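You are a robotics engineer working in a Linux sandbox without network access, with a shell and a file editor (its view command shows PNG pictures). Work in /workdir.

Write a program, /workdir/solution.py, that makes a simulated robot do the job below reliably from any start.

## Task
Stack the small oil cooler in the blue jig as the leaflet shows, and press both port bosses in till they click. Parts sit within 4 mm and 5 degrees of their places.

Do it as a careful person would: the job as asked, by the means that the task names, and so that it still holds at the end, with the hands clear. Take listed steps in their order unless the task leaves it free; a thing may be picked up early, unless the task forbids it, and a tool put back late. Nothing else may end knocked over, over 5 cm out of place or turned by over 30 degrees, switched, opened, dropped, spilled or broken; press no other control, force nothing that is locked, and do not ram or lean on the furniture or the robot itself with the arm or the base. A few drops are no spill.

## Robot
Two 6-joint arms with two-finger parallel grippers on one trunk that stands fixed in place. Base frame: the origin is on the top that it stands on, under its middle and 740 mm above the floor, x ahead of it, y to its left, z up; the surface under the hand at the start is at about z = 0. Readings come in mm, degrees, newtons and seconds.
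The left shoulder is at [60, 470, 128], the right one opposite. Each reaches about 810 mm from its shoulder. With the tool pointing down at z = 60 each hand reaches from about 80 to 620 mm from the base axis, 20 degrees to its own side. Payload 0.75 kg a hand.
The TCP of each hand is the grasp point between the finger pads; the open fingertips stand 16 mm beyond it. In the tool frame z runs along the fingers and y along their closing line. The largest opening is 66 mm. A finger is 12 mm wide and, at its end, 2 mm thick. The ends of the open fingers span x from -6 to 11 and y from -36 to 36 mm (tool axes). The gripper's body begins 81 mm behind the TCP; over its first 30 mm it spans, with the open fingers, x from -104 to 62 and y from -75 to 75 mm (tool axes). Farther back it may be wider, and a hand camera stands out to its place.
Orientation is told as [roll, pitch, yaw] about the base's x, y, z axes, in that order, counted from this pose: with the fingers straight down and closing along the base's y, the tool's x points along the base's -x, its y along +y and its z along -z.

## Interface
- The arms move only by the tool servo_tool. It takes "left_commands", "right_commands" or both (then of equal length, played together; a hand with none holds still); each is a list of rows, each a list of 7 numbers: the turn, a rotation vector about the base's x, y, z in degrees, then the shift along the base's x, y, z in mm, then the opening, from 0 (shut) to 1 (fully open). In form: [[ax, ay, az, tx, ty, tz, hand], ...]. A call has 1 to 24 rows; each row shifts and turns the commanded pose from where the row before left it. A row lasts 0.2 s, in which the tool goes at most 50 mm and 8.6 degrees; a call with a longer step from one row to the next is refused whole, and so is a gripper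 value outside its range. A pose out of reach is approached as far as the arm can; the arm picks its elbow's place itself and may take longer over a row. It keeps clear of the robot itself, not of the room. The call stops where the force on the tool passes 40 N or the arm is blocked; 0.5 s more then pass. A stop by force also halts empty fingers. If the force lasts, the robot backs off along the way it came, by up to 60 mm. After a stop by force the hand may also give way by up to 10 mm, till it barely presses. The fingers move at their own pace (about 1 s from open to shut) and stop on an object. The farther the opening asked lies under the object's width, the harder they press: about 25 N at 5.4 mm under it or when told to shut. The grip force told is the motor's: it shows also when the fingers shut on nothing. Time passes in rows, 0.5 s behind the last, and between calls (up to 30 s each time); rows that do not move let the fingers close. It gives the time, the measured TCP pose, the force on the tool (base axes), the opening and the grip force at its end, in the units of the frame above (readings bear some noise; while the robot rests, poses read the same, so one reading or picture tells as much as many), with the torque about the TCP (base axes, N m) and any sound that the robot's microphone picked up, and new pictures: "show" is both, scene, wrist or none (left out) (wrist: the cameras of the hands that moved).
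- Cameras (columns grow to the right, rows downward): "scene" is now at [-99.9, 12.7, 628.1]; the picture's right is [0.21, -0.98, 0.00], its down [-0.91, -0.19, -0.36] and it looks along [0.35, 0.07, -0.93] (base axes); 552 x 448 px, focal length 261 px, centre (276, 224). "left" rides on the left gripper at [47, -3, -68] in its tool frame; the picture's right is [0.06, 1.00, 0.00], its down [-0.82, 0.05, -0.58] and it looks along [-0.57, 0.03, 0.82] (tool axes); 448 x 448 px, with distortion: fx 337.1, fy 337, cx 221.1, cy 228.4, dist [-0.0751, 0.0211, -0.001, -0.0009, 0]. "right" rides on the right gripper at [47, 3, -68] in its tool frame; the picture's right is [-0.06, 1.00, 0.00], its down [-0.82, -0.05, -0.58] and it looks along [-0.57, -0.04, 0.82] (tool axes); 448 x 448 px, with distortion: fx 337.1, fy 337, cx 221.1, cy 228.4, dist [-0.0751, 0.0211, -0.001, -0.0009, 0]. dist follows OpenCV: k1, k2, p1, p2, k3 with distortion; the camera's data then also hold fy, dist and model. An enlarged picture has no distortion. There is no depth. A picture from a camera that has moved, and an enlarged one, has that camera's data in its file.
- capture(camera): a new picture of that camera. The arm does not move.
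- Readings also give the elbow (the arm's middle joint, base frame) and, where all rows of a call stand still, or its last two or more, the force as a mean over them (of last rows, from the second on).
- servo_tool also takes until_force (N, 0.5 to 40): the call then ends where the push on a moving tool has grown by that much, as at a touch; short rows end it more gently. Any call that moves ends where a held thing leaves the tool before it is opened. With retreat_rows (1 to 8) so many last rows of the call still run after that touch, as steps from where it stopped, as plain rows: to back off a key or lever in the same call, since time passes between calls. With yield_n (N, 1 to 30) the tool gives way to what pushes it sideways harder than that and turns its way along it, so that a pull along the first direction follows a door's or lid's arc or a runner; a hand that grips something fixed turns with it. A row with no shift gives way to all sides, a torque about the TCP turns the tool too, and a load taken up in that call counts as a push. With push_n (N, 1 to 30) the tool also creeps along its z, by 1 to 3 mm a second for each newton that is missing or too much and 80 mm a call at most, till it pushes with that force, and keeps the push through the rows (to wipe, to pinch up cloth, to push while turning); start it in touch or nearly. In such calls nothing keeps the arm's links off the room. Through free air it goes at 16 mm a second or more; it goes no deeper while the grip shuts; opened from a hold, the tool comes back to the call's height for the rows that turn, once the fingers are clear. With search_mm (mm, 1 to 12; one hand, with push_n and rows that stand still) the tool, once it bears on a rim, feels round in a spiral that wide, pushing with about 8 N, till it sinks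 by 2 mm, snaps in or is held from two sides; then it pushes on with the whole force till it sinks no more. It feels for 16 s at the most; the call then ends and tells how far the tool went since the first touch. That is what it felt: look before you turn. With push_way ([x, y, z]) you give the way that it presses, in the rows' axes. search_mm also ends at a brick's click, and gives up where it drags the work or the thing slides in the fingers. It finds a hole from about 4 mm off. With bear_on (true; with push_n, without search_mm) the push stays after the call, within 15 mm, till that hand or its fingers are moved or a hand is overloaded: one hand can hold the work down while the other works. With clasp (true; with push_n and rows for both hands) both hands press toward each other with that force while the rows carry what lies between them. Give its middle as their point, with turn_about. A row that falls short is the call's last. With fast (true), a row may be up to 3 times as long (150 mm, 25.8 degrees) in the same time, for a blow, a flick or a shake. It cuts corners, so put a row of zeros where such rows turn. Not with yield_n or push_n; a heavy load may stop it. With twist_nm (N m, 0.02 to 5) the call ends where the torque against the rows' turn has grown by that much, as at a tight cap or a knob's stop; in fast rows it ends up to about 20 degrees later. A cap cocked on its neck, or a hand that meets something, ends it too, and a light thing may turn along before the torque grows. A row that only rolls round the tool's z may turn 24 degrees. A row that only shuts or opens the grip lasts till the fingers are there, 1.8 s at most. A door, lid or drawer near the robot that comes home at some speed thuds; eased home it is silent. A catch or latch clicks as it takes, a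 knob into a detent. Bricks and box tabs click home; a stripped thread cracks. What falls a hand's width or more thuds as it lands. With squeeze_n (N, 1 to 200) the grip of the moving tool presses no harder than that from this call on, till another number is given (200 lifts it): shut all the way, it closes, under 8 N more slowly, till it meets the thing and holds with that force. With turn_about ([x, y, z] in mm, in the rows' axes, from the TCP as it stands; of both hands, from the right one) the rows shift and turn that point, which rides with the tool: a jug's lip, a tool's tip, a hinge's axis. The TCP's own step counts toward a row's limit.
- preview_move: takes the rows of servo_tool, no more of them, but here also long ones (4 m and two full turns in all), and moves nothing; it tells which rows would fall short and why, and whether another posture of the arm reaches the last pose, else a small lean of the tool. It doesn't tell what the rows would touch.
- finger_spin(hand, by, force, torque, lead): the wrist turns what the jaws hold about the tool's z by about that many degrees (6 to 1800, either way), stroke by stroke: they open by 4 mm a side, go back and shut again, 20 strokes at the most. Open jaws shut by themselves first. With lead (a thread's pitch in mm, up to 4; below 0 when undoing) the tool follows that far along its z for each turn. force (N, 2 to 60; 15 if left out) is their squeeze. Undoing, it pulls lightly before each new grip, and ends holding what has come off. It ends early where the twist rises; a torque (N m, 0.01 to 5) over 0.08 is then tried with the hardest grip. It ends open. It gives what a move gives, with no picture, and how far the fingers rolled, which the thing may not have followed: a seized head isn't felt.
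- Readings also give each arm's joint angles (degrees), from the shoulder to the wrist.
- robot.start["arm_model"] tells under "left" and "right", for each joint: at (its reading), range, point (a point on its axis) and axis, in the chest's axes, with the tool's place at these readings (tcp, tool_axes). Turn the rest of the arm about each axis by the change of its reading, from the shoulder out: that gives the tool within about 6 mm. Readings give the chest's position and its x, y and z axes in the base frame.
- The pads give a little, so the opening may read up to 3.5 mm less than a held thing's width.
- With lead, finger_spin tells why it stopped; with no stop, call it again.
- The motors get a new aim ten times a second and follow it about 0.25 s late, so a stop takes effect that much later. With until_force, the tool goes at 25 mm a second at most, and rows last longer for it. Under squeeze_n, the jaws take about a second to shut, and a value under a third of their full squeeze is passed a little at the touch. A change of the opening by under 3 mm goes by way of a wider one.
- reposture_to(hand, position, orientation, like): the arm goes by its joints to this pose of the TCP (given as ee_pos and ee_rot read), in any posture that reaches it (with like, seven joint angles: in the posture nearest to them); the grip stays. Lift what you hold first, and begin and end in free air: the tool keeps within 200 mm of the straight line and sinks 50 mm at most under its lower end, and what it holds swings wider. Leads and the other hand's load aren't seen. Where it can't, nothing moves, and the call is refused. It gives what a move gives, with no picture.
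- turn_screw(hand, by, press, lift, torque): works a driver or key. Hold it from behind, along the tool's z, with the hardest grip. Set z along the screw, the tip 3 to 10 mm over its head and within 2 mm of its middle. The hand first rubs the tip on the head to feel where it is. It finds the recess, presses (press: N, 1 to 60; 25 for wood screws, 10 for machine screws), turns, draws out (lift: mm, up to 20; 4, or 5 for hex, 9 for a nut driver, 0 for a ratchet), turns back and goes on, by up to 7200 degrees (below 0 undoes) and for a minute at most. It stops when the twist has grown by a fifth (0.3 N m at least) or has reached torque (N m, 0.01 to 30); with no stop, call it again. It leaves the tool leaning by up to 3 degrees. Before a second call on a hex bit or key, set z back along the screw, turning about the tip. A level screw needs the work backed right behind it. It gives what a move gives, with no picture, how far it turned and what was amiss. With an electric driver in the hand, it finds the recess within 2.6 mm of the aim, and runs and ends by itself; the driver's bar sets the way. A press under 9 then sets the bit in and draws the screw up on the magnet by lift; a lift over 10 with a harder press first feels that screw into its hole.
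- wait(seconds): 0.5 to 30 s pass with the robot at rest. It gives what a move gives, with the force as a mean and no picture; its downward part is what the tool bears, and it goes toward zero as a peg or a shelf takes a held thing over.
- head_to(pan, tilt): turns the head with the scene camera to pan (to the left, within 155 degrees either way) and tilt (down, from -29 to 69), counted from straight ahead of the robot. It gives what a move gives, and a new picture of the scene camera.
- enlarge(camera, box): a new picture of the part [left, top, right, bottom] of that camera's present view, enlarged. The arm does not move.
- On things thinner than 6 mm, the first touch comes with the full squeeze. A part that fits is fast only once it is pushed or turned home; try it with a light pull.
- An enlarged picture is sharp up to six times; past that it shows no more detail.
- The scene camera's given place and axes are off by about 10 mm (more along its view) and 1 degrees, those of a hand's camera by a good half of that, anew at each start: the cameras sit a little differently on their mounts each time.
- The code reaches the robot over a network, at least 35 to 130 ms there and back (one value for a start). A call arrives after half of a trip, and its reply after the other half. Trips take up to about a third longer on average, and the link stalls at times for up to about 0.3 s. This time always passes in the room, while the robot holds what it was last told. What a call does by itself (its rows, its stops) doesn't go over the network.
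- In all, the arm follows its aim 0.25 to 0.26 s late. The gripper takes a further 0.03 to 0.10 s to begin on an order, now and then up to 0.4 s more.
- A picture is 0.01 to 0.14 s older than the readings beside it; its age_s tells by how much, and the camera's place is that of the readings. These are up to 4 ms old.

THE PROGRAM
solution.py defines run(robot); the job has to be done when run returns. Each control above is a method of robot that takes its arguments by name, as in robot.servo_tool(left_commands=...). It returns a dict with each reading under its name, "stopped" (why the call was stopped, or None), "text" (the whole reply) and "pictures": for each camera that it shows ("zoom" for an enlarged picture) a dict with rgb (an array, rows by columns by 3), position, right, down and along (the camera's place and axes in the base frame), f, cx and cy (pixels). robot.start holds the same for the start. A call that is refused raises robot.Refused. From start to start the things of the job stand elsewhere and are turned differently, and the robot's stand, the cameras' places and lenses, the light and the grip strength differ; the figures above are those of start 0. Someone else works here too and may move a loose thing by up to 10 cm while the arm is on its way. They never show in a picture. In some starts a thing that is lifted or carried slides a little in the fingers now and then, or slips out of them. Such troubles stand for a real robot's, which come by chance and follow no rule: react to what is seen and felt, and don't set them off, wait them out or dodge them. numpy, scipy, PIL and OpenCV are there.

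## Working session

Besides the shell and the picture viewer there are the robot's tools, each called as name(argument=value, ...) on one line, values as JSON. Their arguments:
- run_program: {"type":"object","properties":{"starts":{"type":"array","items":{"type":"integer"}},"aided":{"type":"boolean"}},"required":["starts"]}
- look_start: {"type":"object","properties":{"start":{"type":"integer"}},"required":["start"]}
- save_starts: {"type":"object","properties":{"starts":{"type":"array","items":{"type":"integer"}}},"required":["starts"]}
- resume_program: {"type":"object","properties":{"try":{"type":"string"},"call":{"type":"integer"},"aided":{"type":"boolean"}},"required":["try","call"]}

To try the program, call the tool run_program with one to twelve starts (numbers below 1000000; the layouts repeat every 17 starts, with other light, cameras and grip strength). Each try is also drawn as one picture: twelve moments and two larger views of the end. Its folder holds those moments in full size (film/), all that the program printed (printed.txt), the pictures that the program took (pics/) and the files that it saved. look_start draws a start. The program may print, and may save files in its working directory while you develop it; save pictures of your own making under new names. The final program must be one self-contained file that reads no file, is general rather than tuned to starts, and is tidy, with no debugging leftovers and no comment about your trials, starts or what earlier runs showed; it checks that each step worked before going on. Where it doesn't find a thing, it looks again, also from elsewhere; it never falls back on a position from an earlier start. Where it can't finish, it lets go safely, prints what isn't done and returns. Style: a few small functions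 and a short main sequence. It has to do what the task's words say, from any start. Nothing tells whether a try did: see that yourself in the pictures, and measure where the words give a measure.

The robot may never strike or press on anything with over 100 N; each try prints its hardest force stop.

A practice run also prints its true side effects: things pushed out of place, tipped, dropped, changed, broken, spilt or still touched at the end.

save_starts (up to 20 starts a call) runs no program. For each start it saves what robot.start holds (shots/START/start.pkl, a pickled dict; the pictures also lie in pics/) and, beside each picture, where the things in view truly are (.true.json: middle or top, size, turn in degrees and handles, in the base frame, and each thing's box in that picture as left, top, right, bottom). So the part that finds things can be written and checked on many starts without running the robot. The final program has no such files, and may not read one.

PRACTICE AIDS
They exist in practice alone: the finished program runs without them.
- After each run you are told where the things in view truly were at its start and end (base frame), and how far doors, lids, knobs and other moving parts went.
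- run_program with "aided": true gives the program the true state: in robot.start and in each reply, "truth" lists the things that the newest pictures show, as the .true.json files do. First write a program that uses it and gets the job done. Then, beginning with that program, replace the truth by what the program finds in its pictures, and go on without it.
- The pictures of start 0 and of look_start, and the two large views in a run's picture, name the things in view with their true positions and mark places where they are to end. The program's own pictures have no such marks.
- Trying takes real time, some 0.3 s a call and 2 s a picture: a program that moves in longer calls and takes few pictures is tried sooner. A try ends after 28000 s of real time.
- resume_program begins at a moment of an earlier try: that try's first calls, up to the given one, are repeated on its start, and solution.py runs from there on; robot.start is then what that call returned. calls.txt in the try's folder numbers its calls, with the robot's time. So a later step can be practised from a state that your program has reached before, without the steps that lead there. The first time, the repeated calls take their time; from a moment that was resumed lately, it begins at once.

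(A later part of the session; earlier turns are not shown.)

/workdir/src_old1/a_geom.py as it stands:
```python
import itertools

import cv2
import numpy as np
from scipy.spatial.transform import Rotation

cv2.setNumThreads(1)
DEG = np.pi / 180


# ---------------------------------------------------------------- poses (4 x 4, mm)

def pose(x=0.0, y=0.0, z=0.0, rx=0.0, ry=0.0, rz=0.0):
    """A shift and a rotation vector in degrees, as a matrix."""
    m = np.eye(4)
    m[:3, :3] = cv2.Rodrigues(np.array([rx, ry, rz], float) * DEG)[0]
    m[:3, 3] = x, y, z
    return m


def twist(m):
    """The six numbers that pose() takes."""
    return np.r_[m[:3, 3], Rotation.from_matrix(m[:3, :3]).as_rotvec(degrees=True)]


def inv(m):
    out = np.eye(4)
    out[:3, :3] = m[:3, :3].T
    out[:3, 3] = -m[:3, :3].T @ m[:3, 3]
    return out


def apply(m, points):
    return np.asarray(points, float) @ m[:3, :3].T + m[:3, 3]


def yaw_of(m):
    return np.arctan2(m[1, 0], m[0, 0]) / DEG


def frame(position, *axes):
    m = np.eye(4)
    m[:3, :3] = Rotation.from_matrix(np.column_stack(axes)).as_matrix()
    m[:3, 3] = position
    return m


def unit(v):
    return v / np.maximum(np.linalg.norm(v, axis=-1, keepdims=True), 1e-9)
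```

View /workdir/tmp/a.png

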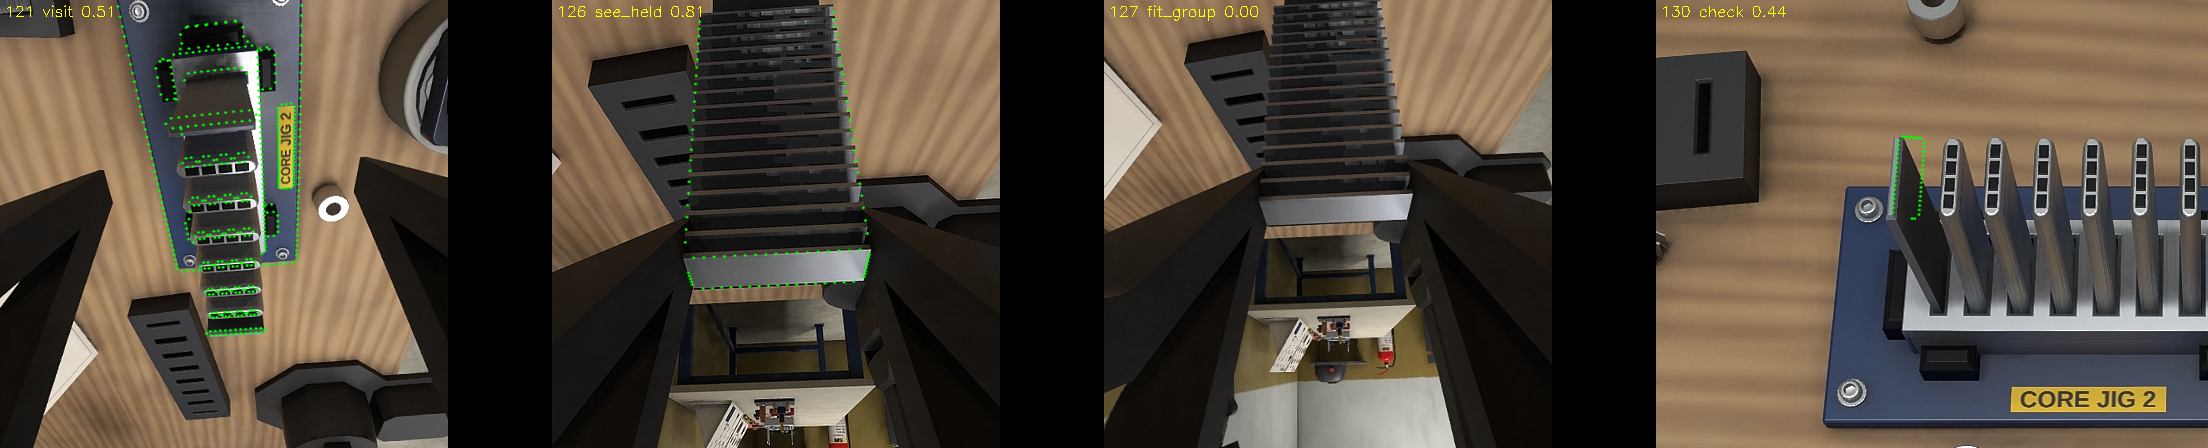

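```bash
cd /workdir; sed -n '/== boss 2/,/== boss 1/p' runs/026_start4/log.txt | cut -c1-150 | sed -E 's/ t [0-9.]+ gap/ gap/'; echo; sed -n '/== boss 1/,$p' runs/026_start2/log.txt | cut -c1-150| sed -E 's/ t [0-9.]+ gap/ gap/'; grep -B1 -A1 "heard: snap" runs/026_start[248]/log.txt | grep lowered | cut -c1-130
```

```text
708 == boss 2 left 20.0 [ 0.  0. 17.] 0 200 177.9987041085049
715   fit206 visit 0.93 [-7.6  2.  10.2  0.1  0.3 -0. ] 
720   fit207 fit_group 0.84 [ 3.5 -0.5 -8.5  0.1 -0.1  0. ] [0.9 0.2 1.3 0.9 0.9 2. ]
723 gripped gap 25.2 F [4.4, -3.5, 2.4] fix [-0.8  5.9 -3.7] [ 0.5 -0.5 -3.1] 
724 lifted gap 25.2 F [0.2, -0.5, -1.4] fix [-0.8  5.9 -3.7] [ 0.5 -0.5 -3.1] 
725   fit208 see_held 0.82 [ 0.7 -0.1 -1.7  0.2 -0.1  0. ] [0.9 0.3 0.7 0.9 1.4 1. ]
729   fit209 see_held 0.82 [ 0.2 -0.  -0.1  0.  -0.   0. ] [0.6 0.2 0.5 0.5 0.9 0.5]
733   fit210 see_held 0.81 [ 0.1 -0.  -0.1  0.  -0.   0. ] [0.6 0.2 0.5 0.5 0.9 0.5]
733   fit211 fit_group 0.82 [ 0.4  1.2 -0.6 -0.  -0.  -0. ] [1.1 0.5 1.2 1.1 1.1 0.8]
733 first gap 25.2 F [-1.6, 7.9, -4.5] err [ 1.  -1.9 -5.7 -0.1 -0.5 -0.2] fix [ 0.3  6.1 -1.1] [ 0.4 -0.8 -3.1] 
741   fit212 see_held 0.81 [ 0.1 -0.  -0.1  0.  -0.   0. ] [0.6 0.2 0.5 0.5 0.9 0.5]
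741   fit213 fit_group 0.79 [-0.1  0.2 -0.1 -0.   0.   0. ] [0.8 0.4 0.7 0.4 0.4 0.4]
741 hover gap 25.2 F [-0.3, 0.4, -1.3] err [-0.1 -0.3  0.6 -0.1 -0.4  0. ] fix [ 0.1  5.9 -0.9] [ 0.4 -0.8 -3.2] 
742 lowered 0 gap 25.2 F [-0.2, -2.6, 6.3] err [ 3.2  0.8  6.8 -0.3 -1.   0. ] fix [ 0.1  5.9 -0.9] [ 0.4 -0.8 -3.2] 
743 lowered -4 gap 25.2 F [0.1, -1.1, 7.4] err [ 3.9  1.   6.8 -0.2 -1.5 -0. ] fix [ 0.1  5.9 -0.9] [ 0.4 -0.8 -3.2] 
744 lowered -8 gap 25.2 F [-0.2, -0.1, 9.5] err [ 4.8  0.5  6.8 -0.3 -2.  -0.2] fix [ 0.1  5.9 -0.9] [ 0.4 -0.8 -3.2] 
747   fit214 see_held 0.8 [ 0.1  0.  -0.1  0.  -0.   0. ] [0.6 0.2 0.5 0.5 0.9 0.5]
747   fit215 fit_group 0.77 [ 0.5 -0.2  0.1 -0.2  0.   0.2] [1.2 0.6 1.4 0.9 1.1 0.9]
747 first gap 25.2 F [-0.3, 8.0, -5.6] err [-0.4  1.9  4.2  0.3 -0.3  0.1] fix [-0.4  6.3 -1.1] [ 0.3 -0.7 -3.4] 
751   fit216 see_held 0.79 [ 0.  0. -0.  0. -0.  0.] [0.6 0.2 0.5 0.5 0.9 0.5]
751   fit217 fit_group 0.78 [ 0.1  0.3  0.1 -0.   0.  -0. ] [0.8 0.4 0.7 0.4 0.4 0.4]
751 hover gap 25.2 F [-0.7, 3.9, -2.8] err [-0.3  0.1  0.2  0.1  0.   0.1] fix [-0.9  6.3 -1.2] [ 0.2 -0.7 -3.3] 
752 lowered 0 gap 25.2 F [0.1, -7.2, 5.3] err [ 1.6 -0.7  6.6 -0.4 -0.9  0. ] fix [-0.9  6.3 -1.2] [ 0.2 -0.7 -3.3] 
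753 lowered -4 gap 25.2 F [-0.4, 1.1, 8.4] err [ 2.3 -0.7  6.2 -0.4 -1.5 -0.1] fix [-0.9  6.3 -1.2] [ 0.2 -0.7 -3.3] 
754 lowered -8 gap 25.2 F [0.1, -2.7, 10.5] err [ 3.5 -1.   6.2 -0.5 -1.9 -0.2] fix [-0.9  6.3 -1.2] [ 0.2 -0.7 -3.3] 
757   fit218 see_held 0.82 [ 0. -0. -0.  0. -0.  0.] [0.6 0.2 0.5 0.5 0.9 0.5]
757   fit219 fit_group 0.76 [ 0.4 -0.2 -0.  -0.1 -0.   0.1] [1.2 0.5 1.3 0.9 1.1 0.8]
757 first gap 25.2 F [-0.5, 5.2, -2.6] err [-1.1  0.2  1.   0.1 -0.  -0.3] fix [-1.1  6.6 -1.2] [ 0.2 -0.7 -3.4] 
762   fit220 see_held 0.81 [ 0. -0. -0.  0. -0.  0.] [0.6 0.2 0.5 0.5 0.9 0.5]
762   fit221 fit_group 0.79 [ 0.1  0.2  0.  -0.   0.  -0. ] [0.8 0.4 0.7 0.4 0.4 0.4]
762 hover gap 25.2 F [-0.8, 4.8, -3.0] err [ 0.2 -0.1  0.7 -0.3  0.   0.1] fix [-1.4  6.6 -1.2] [ 0.1 -0.7 -3.4] 
763 lowered 0 gap 25.2 F [-0.1, -2.8, 0.9] err [ 1.8 -0.1  2.3 -0.2 -0.7 -0.1] fix [-1.4  6.6 -1.2] [ 0.1 -0.7 -3.4] 
764 !! heard: snap
764 lowered -4 gap 25.2 F [0.7, 0.4, 6.3] err [ 2.6 -0.6  0.8 -0.3 -1.1 -0.2] fix [-1.4  6.6 -1.2] [ 0.1 -0.7 -3.4] snap
769   fit222 check 0.46 [ 1.2  0.9  0.1  0.2 -0.1 -0. ] 
769 boss 2 placed 0.46 [ 1.2  0.9  0.1  0.2 -0.1 -0. ]
769 checkpoint 19
784 == boss 1 left 20.0 [ 0.  0. 17.] 0 160 195.99870410850485

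690 == boss 1 left -0.0 [ 0.  0. 17.] 0 220 196.00169206717752
697   fit219 visit 0.91 [-7.9 -0.6 12.1  0.1  0.2  0. ] 
701   fit220 fit_group 0.89 [ 1.5  1.2 -7.6 -0.   0.  -0.1] [0.6 0.2 1.5 0.9 0.9 2. ]
704 gripped gap 25.5 F [-1.0, -2.2, 2.7] fix [13.2 13.9 -1.9] [ 4.2  2.  -0.7] 
705 lifted gap 25.5 F [0.8, 1.3, -3.6] fix [13.2 13.9 -1.9] [ 4.2  2.  -0.7] 
706   fit221 see_held 0.86 [ 0.4  0.2 -1.5 -0.   0.   0. ] [0.6 0.2 0.9 0.9 1.6 1. ]
710   fit222 see_held 0.78 [ 0.1  0.  -0.2 -0.   0.   0. ] [0.4 0.2 0.7 0.5 0.9 0.5]
715   fit223 see_held 0.8 [ 0.  -0.  -0.1 -0.   0.  -0. ] [0.4 0.2 0.7 0.5 0.9 0.5]
715   fit224 fit_group 0.74 [ 0.3  1.2  0.  -0.8  0.9 -0.6] [0.5 0.5 1.3 0.8 0.8 0.6]
715 first gap 25.5 F [0.5, 0.0, -1.8] err [ 0.7 -2.1  1.1  0.4 -1.1  0.6] fix [10.4 18.4  2.4] [ 3.   1.9 -0.3] 
719   fit225 see_held 0.79 [ 0.1  0.  -0.1 -0.  -0.  -0. ] [0.4 0.2 0.7 0.5 0.9 0.5]
719   fit226 fit_group 0.68 [-0.1  0.1 -0.3 -0.   0.  -0. ] [0.4 0.3 0.8 0.4 0.4 0.3]
719 hover gap 25.5 F [0.4, -1.6, -0.2] err [ 0.   0.5 -1.1  0.1 -0.   0.2] fix [10.3 18.2  2.7] [ 3.   1.9 -0.3] 
720 lowered 0 gap 25.5 F [-0.2, -0.6, 0.4] err [ 1.1 -1.1  6.3 -0.6 -0.7 -0.2] fix [10.3 18.2  2.7] [ 3.   1.9 -0.3] 
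721 lowered -4 gap 25.5 F [0.9, -6.7, 12.8] err [ 2.4 -2.5  5.9 -1.  -1.3 -0.2] fix [10.3 18.2  2.7] [ 3.   1.9 -0.3] 
722 lowered -8 gap 25.5 F [-0.1, -2.4, 9.9] err [ 0.7 -1.7  1.  -0.8 -1.1 -0.1] fix [10.3 18.2  2.7] [ 3.   1.9 -0.3] 
725   fit227 see_held 0.53 [ 0.2  0.   1.   0.  -1.   0. ] [0.4 0.3 0.8 0.5 0.9 0.5]
725   fit228 see_held 0.58 [-0.  -0.   1.6  0.  -5.7  0.9] [0.5 0.4 1.1 1.  2.1 7.1]
725   fit229 see_held 0.57 [-0.3  0.   2.1  0.  -4.3  0.1] [0.6 0.3 1.3 1.  1.8 2.9]
725   fit230 fit_group 0.68 [ 1.9 -0.2 -0.7 -0.   0.1 -0.1] [0.6 0.5 1.6 1.1 1.1 0.6]
725 first gap 25.6 F [-0.6, 0.6, 0.4] err [-0.4  1.2  3.9 -0.  -1.5  0.1] fix [ 8.7 20.1  3.4] [ 2.9  1.9 -0.2] 
728   fit231 see_held 0.61 [-0.4 -0.   0.6  0.  -0.7  0. ] [0.4 0.3 0.7 0.5 0.9 0.5]
728   fit232 fit_group 0.71 [-0.5  0.1 -0.  -0.   0.  -0. ] [0.3 0.3 0.8 0.4 0.4 0.3]
728 hover gap 25.6 F [-1.3, 2.1, -0.8] err [ 0.3 -0.5  0.3  0.  -0.7 -0.1] fix [ 8.9 19.6  3.5] [ 2.9  1.9 -0.2] 
729 lowered 0 gap 25.6 F [-0.2, -3.9, 11.1] err [ 1.1 -1.8  5.9 -0.7 -0.7 -0.1] fix [ 8.9 19.6  3.5] [ 2.9  1.9 -0.2] 
730 lowered -4 gap 25.5 F [-1.5, 2.4, 6.8] err [ 0.6 -1.8  3.9 -0.9 -0.8 -0.1] fix [ 8.9 19.6  3.5] [ 2.9  1.9 -0.2] 
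731 !! heard: snap
731 lowered -8 gap 25.3 F [0.4, -0.9, 2.7] err [ 0.8 -1.3 -0.8 -0.8 -0.7 -0.1] fix [ 8.9 19.6  3.5] [ 2.9  1.9 -0.2] snap
736   fit233 check 0.49 [ 1.6  0.4  0.   0.1 -0.1 -0. ] 
736 boss 1 placed 0.49 [ 1.6  0.4  0.   0.1 -0.1 -0. ]
738 ALL DONE
738 cpu 77
runs/026_start2/log.txt-683 lowered 0 t 1016.8 gap 25.1 F [-0.7, 0.7, 2.4] err [ 0.8  0.   2.  -0.1 -0.2  0.1] fix [-4.  10.   1.6
runs/026_start2/log.txt-684 lowered -4 t 1018.4 gap 25.1 F [-0.4, 1.9, 7.9] err [ 2.2  0.1  1.1  0.1 -0.8 -0.1] fix [-4.  10.   1.
runs/026_start2/log.txt-730 lowered -4 t 1088.9 gap 25.5 F [-1.5, 2.4, 6.8] err [ 0.6 -1.8  3.9 -0.9 -0.8 -0.1] fix [ 8.9 19.6  3.
runs/026_start2/log.txt-731 lowered -8 t 1090.7 gap 25.3 F [0.4, -0.9, 2.7] err [ 0.8 -1.3 -0.8 -0.8 -0.7 -0.1] fix [ 8.9 19.6  3.
runs/026_start4/log.txt-763 lowered 0 t 1017.2 gap 25.2 F [-0.1, -2.8, 0.9] err [ 1.8 -0.1  2.3 -0.2 -0.7 -0.1] fix [-1.4  6.6 -1.
runs/026_start4/log.txt-764 lowered -4 t 1018.9 gap 25.2 F [0.7, 0.4, 6.3] err [ 2.6 -0.6  0.8 -0.3 -1.1 -0.2] fix [-1.4  6.6 -1.2
runs/026_start4/log.txt-815 lowered 0 t 1072.0 gap 25.9 F [0.8, -2.7, 5.0] err [ 0.8 -0.3  0.6 -0.1 -0.1 -0.1] fix [ 1.4  5.9 -1.7
runs/026_start8/log.txt-679 lowered 0 t 934.0 gap 25.5 F [-0.9, -2.4, -0.3] err [ 0.3 -1.   3.8 -0.1 -0.5  0.1] fix [ 7.9 -9.9 -3.
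runs/026_start8/log.txt-680 lowered -4 t 935.6 gap 25.5 F [-1.0, 1.0, 3.5] err [ 0.6 -0.1  1.1 -0.1 -0.6 -0.2] fix [ 7.9 -9.9 -3.7
runs/026_start8/log.txt-713 lowered 0 t 978.4 gap 25.3 F [0.0, 2.9, 1.9] err [ 0.5  0.3  0.7  0.1 -0.  -0.4] fix [ 9.3 -9.8 -4.4] 
```

```bash
cd /workdir; ls; wc -l src/*; cat build.py; cat src/a_geom.py src/b_vision.py
```

```text
__pycache__
build.py
dev.py
dg.py
dg.sh
ed.py
explib.py
fits.py
kin.py
mont.py
pics
res.sh
runs
shots
solution.py
src
src_old1
src_old2
start0
tmp
   58 src/a_geom.py
  255 src/b_vision.py
  141 src/c_parts.py
  178 src/d_arm.py
   43 src/e_find.py
   90 src/f_hand.py
  116 src/g_bench.py
  125 src/h_plan.py
  217 src/i_act.py
  121 src/j_main.py
   20 src/x_ctl.py
   50 src/x_dbg.py
   18 src/x_exp.py
   10 src/x_res.py
 1442 total
import sys,glob
parts=sorted(glob.glob('/workdir/src/[a-w]_*.py'))+[f'/workdir/src/{p}.py' for p in sys.argv[1:]]
open('/workdir/solution.py','w').write(''.join(open(p).read() for p in parts))
import itertools
from collections import namedtuple

import cv2
import numpy as np
from scipy.spatial.transform import Rotation

cv2.setNumThreads(1)
DEG = np.pi / 180


# ---------------------------------------------------------------- poses (4 x 4, mm)

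def pose(x=0.0, y=0.0, z=0.0, rx=0.0, ry=0.0, rz=0.0):
    """A shift and a rotation vector in degrees, as a matrix."""
    m = np.eye(4)
    m[:3, :3] = cv2.Rodrigues(np.array([rx, ry, rz], float) * DEG)[0]
    m[:3, 3] = x, y, z
    return m


def twist(m):
    """The six numbers that pose() takes."""
    return np.r_[m[:3, 3], Rotation.from_matrix(m[:3, :3]).as_rotvec(degrees=True)]


def inv(m):
    out = np.eye(4)
    out[:3, :3] = m[:3, :3].T
    out[:3, 3] = -m[:3, :3].T @ m[:3, 3]
    return out


def apply(m, points):
    return np.asarray(points, float) @ m[:3, :3].T + m[:3, 3]


def yaw_of(m):
    return np.arctan2(m[1, 0], m[0, 0]) / DEG


def frame(position, *axes):
    m = np.eye(4)
    m[:3, :3] = Rotation.from_matrix(np.column_stack(axes)).as_matrix()
    m[:3, 3] = position
    return m


def cloud(xs, ys, zs):
    return np.array(list(itertools.product(xs, ys, zs)), float)


def raised(m, height):
    return pose(z=height) @ m


def unit(v):
    return v / np.maximum(np.linalg.norm(v, axis=-1, keepdims=True), 1e-9)


# ---------------------------------------------------------------- outlines and their fit to pictures

# What a picture does on crossing an edge outward, as a direction in Lab colour; ANY takes every contrast.
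ANY, DARK, LIGHT, GREY, YELLOW = (0, 0, 0), (1, 0, 0), (-1, 0, 0), (0, 0.4, 1.6), (-0.4, 0, -0.9)
ALIKE = 12      # so many samples of an outline err alike


def line(a, b, out=(0, 0, 0), cue=ANY, step=3.0, trim=1.0):
    """Samples of an edge; each row holds a point, the tangent, the outward side and the colour cue."""
    a, b = np.array(a, float), np.array(b, float)
    length = np.linalg.norm(b - a)
    n = max(1, round((length - 2 * trim) / step))
    along = trim + (np.arange(n) + 0.5) / n * (length - 2 * trim)
    tangent = (b - a) / length
    return np.c_[a + along[:, None] * tangent, np.tile(np.r_[tangent, out, cue], (n, 1))]


def rectangle(x, y, z, length, width, cue=ANY, step=3.0, trim=1.0):
    a, b = length / 2, width / 2
    return np.vstack([line((x - a, y + s * b, z), (x + a, y + s * b, z), (0, s, 0), cue, step, trim) for s in (-1, 1)]
                     + [line((x + s * a, y - b, z), (x + s * a, y + b, z), (s, 0, 0), cue, step, trim) for s in (-1, 1)])


def uprights(length, width, z0, z1, cue=ANY, step=3.0):
    return np.vstack([line((s * length / 2, t * width / 2, z0), (s * length / 2, t * width / 2, z1), (s, t, 0), cue, step)
                      for s in (-1, 1) for t in (-1, 1)])


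def circle(x, y, z, radius, cue=ANY, n=24):
    a = np.arange(n) * 2 * np.pi / n
    out = np.c_[np.cos(a), np.sin(a), 0 * a]
    return np.c_[out * radius + (x, y, z), np.cross((0, 0, 1), out), out, np.tile(cue, (n, 1))]


def moved(m, edges):
    r = m[:3, :3].T
    return np.c_[apply(m, edges[:, :3]), edges[:, 3:6] @ r, edges[:, 6:9] @ r, edges[:, 9:]]


def block(m, length, width, z0, z1):
    """A box as six planes (n, d); inside, n.p + d is negative."""
    planes = np.array([[1, 0, 0, -length / 2], [-1, 0, 0, -length / 2], [0, 1, 0, -width / 2],
                       [0, -1, 0, -width / 2], [0, 0, 1, -z1], [0, 0, -1, z0]], float)
    return planes @ inv(m)


def hidden(points, eye, solids):
    """Which points lie behind one of the convex solids."""
    if not len(solids):
        return np.zeros(len(points), bool)
    planes = np.array(solids)
    start = planes[..., :3] @ points.T + planes[..., 3:]
    rate = (planes[..., :3] @ eye + planes[..., 3])[..., None] - start
    t = -start / np.where(abs(rate) < 1e-9, 1e-9, rate)
    enter = np.where(rate < 0, t, 0).max(1).clip(0)
    leave = np.where(rate >= 0, t, 1).min(1).clip(None, 1)
    return (enter < leave).any(0)


class View:
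    """A picture with its lens, its camera's pose and its colour gradients."""

    def __init__(self, picture, camera=None):
        self.rgb = picture["rgb"]
        self.camera = camera if camera is not None else frame(
            picture["position"], picture["right"], picture["down"], picture["along"])
        self.focal = np.array([picture["f"], picture.get("fy", picture["f"])])
        self.centre = np.array([picture["cx"], picture["cy"]]) - 0.5
        self.dist = np.array(picture.get("dist", np.zeros(5)), float)
        self.size = np.array(self.rgb.shape[1::-1])
        lab = cv2.cvtColor(self.rgb.astype("f4") / 255, cv2.COLOR_RGB2Lab)
        self.lab = lab * np.float32([2.0, 2.5, 2.5])
        smooth = cv2.GaussianBlur(self.lab, (0, 0), 0.8)
        self.slopes = [cv2.Scharr(smooth, cv2.CV_32F, *d, scale=1 / 32) for d in ((1, 0), (0, 1))]

    def project(self, points):
        local = (points - self.camera[:3, 3]) @ self.camera[:3, :3]
        xy = (local[..., :2] / np.maximum(local[..., 2:], 1.0)).clip(-3, 3)
        if self.dist.any():
            k1, k2, p1, p2, k3 = self.dist
            x, y, r2 = xy[..., :1], xy[..., 1:], (xy ** 2).sum(-1, keepdims=True).clip(None, 1.5)
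            xy = xy * (1 + r2 * (k1 + r2 * (k2 + r2 * k3))) + 2 * (p2 * x + p1 * y) * xy + r2 * (p2, p1)
        return xy * self.focal + self.centre

    def inside(self, pixels, margin=3):
        return ((pixels > margin) & (pixels < self.size - 1 - margin)).all(-1)

    def box(self, points):
        """The part of the picture, in its own proportions, that holds the points."""
        pixels = self.project(np.array(points, float))
        half = self.size / 2 * np.clip((np.ptp(pixels, axis=0) / self.size).max(), 1 / 6, 1)
        middle = np.clip((pixels.min(0) + pixels.max(0)) / 2, half, self.size - half)
        return [int(round(v)) for v in (*(middle - half), *(middle + half))]

    def scale(self, point):
        """Pixels per millimetre at a point."""
        return self.focal[0] / max((point - self.camera[:3, 3]) @ self.camera[:3, 2], 1.0)

    def sight(self, edges, solids, margin=3):
        """The visible samples of the edges, their pixels and their outward normals in the picture."""
        pixels = self.project(edges[:, :3])
        keep = self.inside(pixels, margin)
        keep[keep] = ~hidden(edges[keep, :3], self.camera[:3, 3], solids)
        edges, pixels = edges[keep], pixels[keep]
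        normal = unit(self.project(edges[:, :3] + 0.1 * edges[:, 3:6]) - pixels)[:, ::-1] * (1, -1)
        side = ((self.project(edges[:, :3] + 0.1 * edges[:, 6:9]) - pixels) * normal).sum(1)
        return edges, pixels, normal * np.where(side < 0, -1, 1)[:, None]

    def contrast(self, pixels, normal, cue):
        """How clearly (0 to 1) an edge of that direction and cue runs through each pixel; pixels is N x K x 2."""
        gx, gy = (cv2.remap(g, pixels.astype("f4"), None, cv2.INTER_LINEAR) for g in self.slopes)
        nx, ny = (normal[:, i, None, None].astype("f4") for i in (0, 1))
        across, along = gx * nx + gy * ny, gy * nx - gx * ny
        size = np.sqrt(np.einsum("nkc,nkc->nk", across, across))
        cued = np.einsum("nkc,nc->nk", across, cue.astype("f4"))
        strength = np.where(cue.any(1)[:, None], cued, size) - 0.7 * np.sqrt(np.einsum("nkc,nkc->nk", along, along))
        strength = (strength - 0.7).clip(0)
        return strength / (strength + 6)

    def peaks(self, pixels, normal, cue, reach):
        """Offsets and clarities of the five clearest edges across each sample."""
        steps = np.arange(-int(reach) - 4, int(reach) + 5)
        c = self.contrast(pixels[:, None] + steps[:, None] * normal[:, None], normal, cue)
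        left, mid, right = c[:, :-2], c[:, 1:-1], c[:, 2:]
        clarity = mid * ((mid > left) & (mid >= right))
        offset = steps[1:-1] + 0.5 * (right - left) / np.maximum(2 * mid - left - right, 1e-6)
        best = np.argsort(-clarity, 1)[:, :5]
        return np.take_along_axis(offset, best, 1).clip(-999, 999), np.take_along_axis(clarity, best, 1)


def matches(view, edges, solids, blur):
    """For the visible samples: their points, normals, offsets to the picture's edges, and weights."""
    edges, pixels, normal = view.sight(edges, solids)
    if not len(edges):
        return None
    offset, clarity = view.peaks(pixels, normal, edges[:, 9:], 2.5 * blur)
    odds = clarity ** 2 * np.exp(-0.5 * (offset / blur) ** 2)
    total = odds.sum(1)
    return edges[:, :3], normal, (odds * offset).sum(1) / (total + 1e-9), total / (total + 0.04)


def refine(edges, guess, views, solids=(), own=(), spread=(5, 5, 5, 2, 2, 2), prior=None, blur=2.0):
    """Fits the pose of a model to the pictures' edges, first loosely (blur, mm), then tightly.

    spread is how far the pose may be from the prior, in the model's axes; own are the model's solids, which move
    with it. Gives the pose, the share of the visible outline that was found, and the pose's covariance.
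    """
    prior = guess if prior is None else prior
    stiffness = np.linalg.inv(covariance(spread))
    for width in np.r_[np.geomspace(blur, 0.25, 7), 0.25, 0.25]:
        hessian, gradient, weights = stiffness.copy(), stiffness @ twist(inv(guess) @ prior), []
        placed, blocking = moved(guess, edges), list(solids) + [s @ inv(guess) for s in own]
        for view in views:
            sigma = max(0.9, width * view.scale(placed[:, :3].mean(0)))
            found = matches(view, placed, blocking, sigma)
            if found is None:
                continue
            points, normal, offset, weight = found
            pixels = view.project(points)
            pull = np.stack([((view.project(points + 0.01 * axis) - pixels) * normal).sum(1) * 100
                             for axis in guess[:3, :3].T], 1)
            jacobian = np.c_[pull, np.cross(apply(inv(guess), points), pull) * DEG]
            weighted = jacobian.T * weight / (1.5 * sigma) ** 2
            hessian += weighted @ jacobian
            gradient += weighted @ offset
            weights.extend(weight)
        guess = guess @ pose(*np.linalg.solve(hessian, gradient))
    share = np.mean(weights) if len(weights) >= 8 else 0.0
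    return guess, share, np.linalg.inv(stiffness + (hessian - stiffness) / ALIKE)


def covariance(spread):
    return spread if np.ndim(spread) == 2 else np.diag(np.square(np.array(spread, float)))


def fit(edges, guess, view, solids, own, spread):
    """Like refine, from as many starts as the spread calls for."""
    spread = covariance(spread)
    sizes, ways = np.linalg.eigh(spread[:3, :3])
    shifts = cloud(*[(0, -1.4 * s, 1.4 * s) if s > 2.4 else [0] for s in np.sqrt(sizes)]) @ ways.T
    shifts = shifts[abs(shifts @ unit((guess[:3, 3] - view.camera[:3, 3]) @ guess[:3, :3])).argsort()][:13]
    turns = cloud(*[s * np.arange(-2, 3) if s > 4 else [0] for s in np.sqrt(np.diag(spread)[3:])])

    def worth(found):
        change = twist(inv(guess) @ found[0])
        return found[1] - 0.01 * change @ np.linalg.solve(spread, change)

    blur = np.sqrt(sizes[-1]).clip(1.2, 2.5)
    m, share, doubt = max((refine(edges, guess @ pose(*shift, *turn), [view], solids, own, spread, guess, blur)
                           for shift in shifts for turn in turns), key=worth)
    change = twist(inv(guess) @ m)
    return guess @ pose(*(change - (1 - 1 / ALIKE) * doubt @ np.linalg.solve(spread, change))), share, doubt


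class Plan:
    """A level patch at height z as the views show it from above, for trying a model at every place in it."""

    def __init__(self, views, middle, half, z, cell, solids=()):
        self.z, self.cell, self.eye, self.maps, self.layers = z, cell, views[0].camera[:3, 3], {}, []
        self.half = np.int32(np.ceil(np.ones(2) * half / cell))
        self.middle = np.array(middle[:2], float)
        x, y = np.meshgrid(*(m + cell * np.arange(-h, h + 1) for m, h in zip(self.middle, self.half)), indexing="ij")
        points = np.dstack([x, y, np.full_like(x, z)])
        free = ~hidden(points[::4, ::4].reshape(-1, 3), self.eye, solids).reshape(x[::4, ::4].shape)
        free = cv2.resize(cv2.erode(np.uint8(free), None), x.shape[::-1]) > 0
        for view in views:
            pixels = view.project(points).astype("f4")
            source = cv2.GaussianBlur(view.lab, (0, 0), max(0.4, 0.4 * cell * view.scale(np.r_[self.middle, z])))
            lab = cv2.remap(source, pixels, None, cv2.INTER_LINEAR, borderMode=cv2.BORDER_REPLICATE)
            slopes = [cv2.Scharr(lab, cv2.CV_32F, *d, scale=1 / 32) for d in ((0, 1), (1, 0))]
            self.layers.append((*slopes, view.inside(pixels) & free))

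    def contrast(self, cue, sector):
        sector %= 16 if any(cue) else 8
        if (cue, sector) not in self.maps:
            c, s = np.float32(np.cos(sector * np.pi / 8)), np.float32(np.sin(sector * np.pi / 8))
            best = 0
            for gx, gy, seen in self.layers:
                across, along = gx * c + gy * s, gy * c - gx * s
                size = across @ np.float32(cue) if any(cue) else np.sqrt(np.einsum("ijc,ijc->ij", across, across))
                size = (size - 0.7 * np.sqrt(np.einsum("ijc,ijc->ij", along, along)) - 1).clip(0) * seen
                best = np.maximum(best, size / (size + 6))
            self.maps[cue, sector] = cv2.GaussianBlur(cv2.dilate(best, None), (0, 0), 0.7)
        return self.maps[cue, sector]

    def search(self, edges, guess, span, turns, own=(), count=4, apart=8.0):
        """The best few (score, pose) within span of the guess, which stands at the patch's middle."""
        span = np.int32(np.ones(2) * span / self.cell)
        scores = np.zeros((len(turns), *(2 * span + 1)), "f4")
        for score, turn in zip(scores, turns):
            m = guess @ pose(rz=turn)
            placed = moved(m, edges)
            placed = placed[~hidden(placed[:, :3], self.eye, [s @ inv(m) for s in own])]
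            flat, ahead, aside = (self.onto(placed[:, :3] + 0.1 * d) for d in (0, placed[:, 3:6], placed[:, 6:9]))
            normal = unit(ahead - flat)[:, ::-1] * (1, -1)
            normal *= np.where(((aside - flat) * normal).sum(1) < 0, -1, 1)[:, None]
            sectors = np.int32(np.round(np.arctan2(normal[:, 1], normal[:, 0]) * 8 / np.pi))
            corners = np.int32(np.round((flat - self.middle) / self.cell)) + self.half - span
            for (i, j), sector, cue in zip(corners, sectors, placed[:, 9:]):
                if min(i, j) >= 0 and i <= 2 * (self.half - span)[0] and j <= 2 * (self.half - span)[1]:
                    score += self.contrast(tuple(cue), sector)[i:i + score.shape[0], j:j + score.shape[1]]
            score /= max(len(placed), 1)
        top, found, r = scores.max(0), [], int(apart / self.cell)
        for _ in range(count):
            i, j = np.unravel_index(top.argmax(), top.shape)
            shift = (np.array([i, j]) - span) * self.cell
            found.append((top[i, j], pose(*shift) @ guess @ pose(rz=turns[scores[:, i, j].argmax()])))
            top[max(0, i - r):i + r + 1, max(0, j - r):j + r + 1] = 0
        return found

    def onto(self, points):
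        ray = points - self.eye
        return self.eye[:2] + ray[:, :2] * ((self.z - self.eye[2]) / np.minimum(ray[:, 2:], -1))
```

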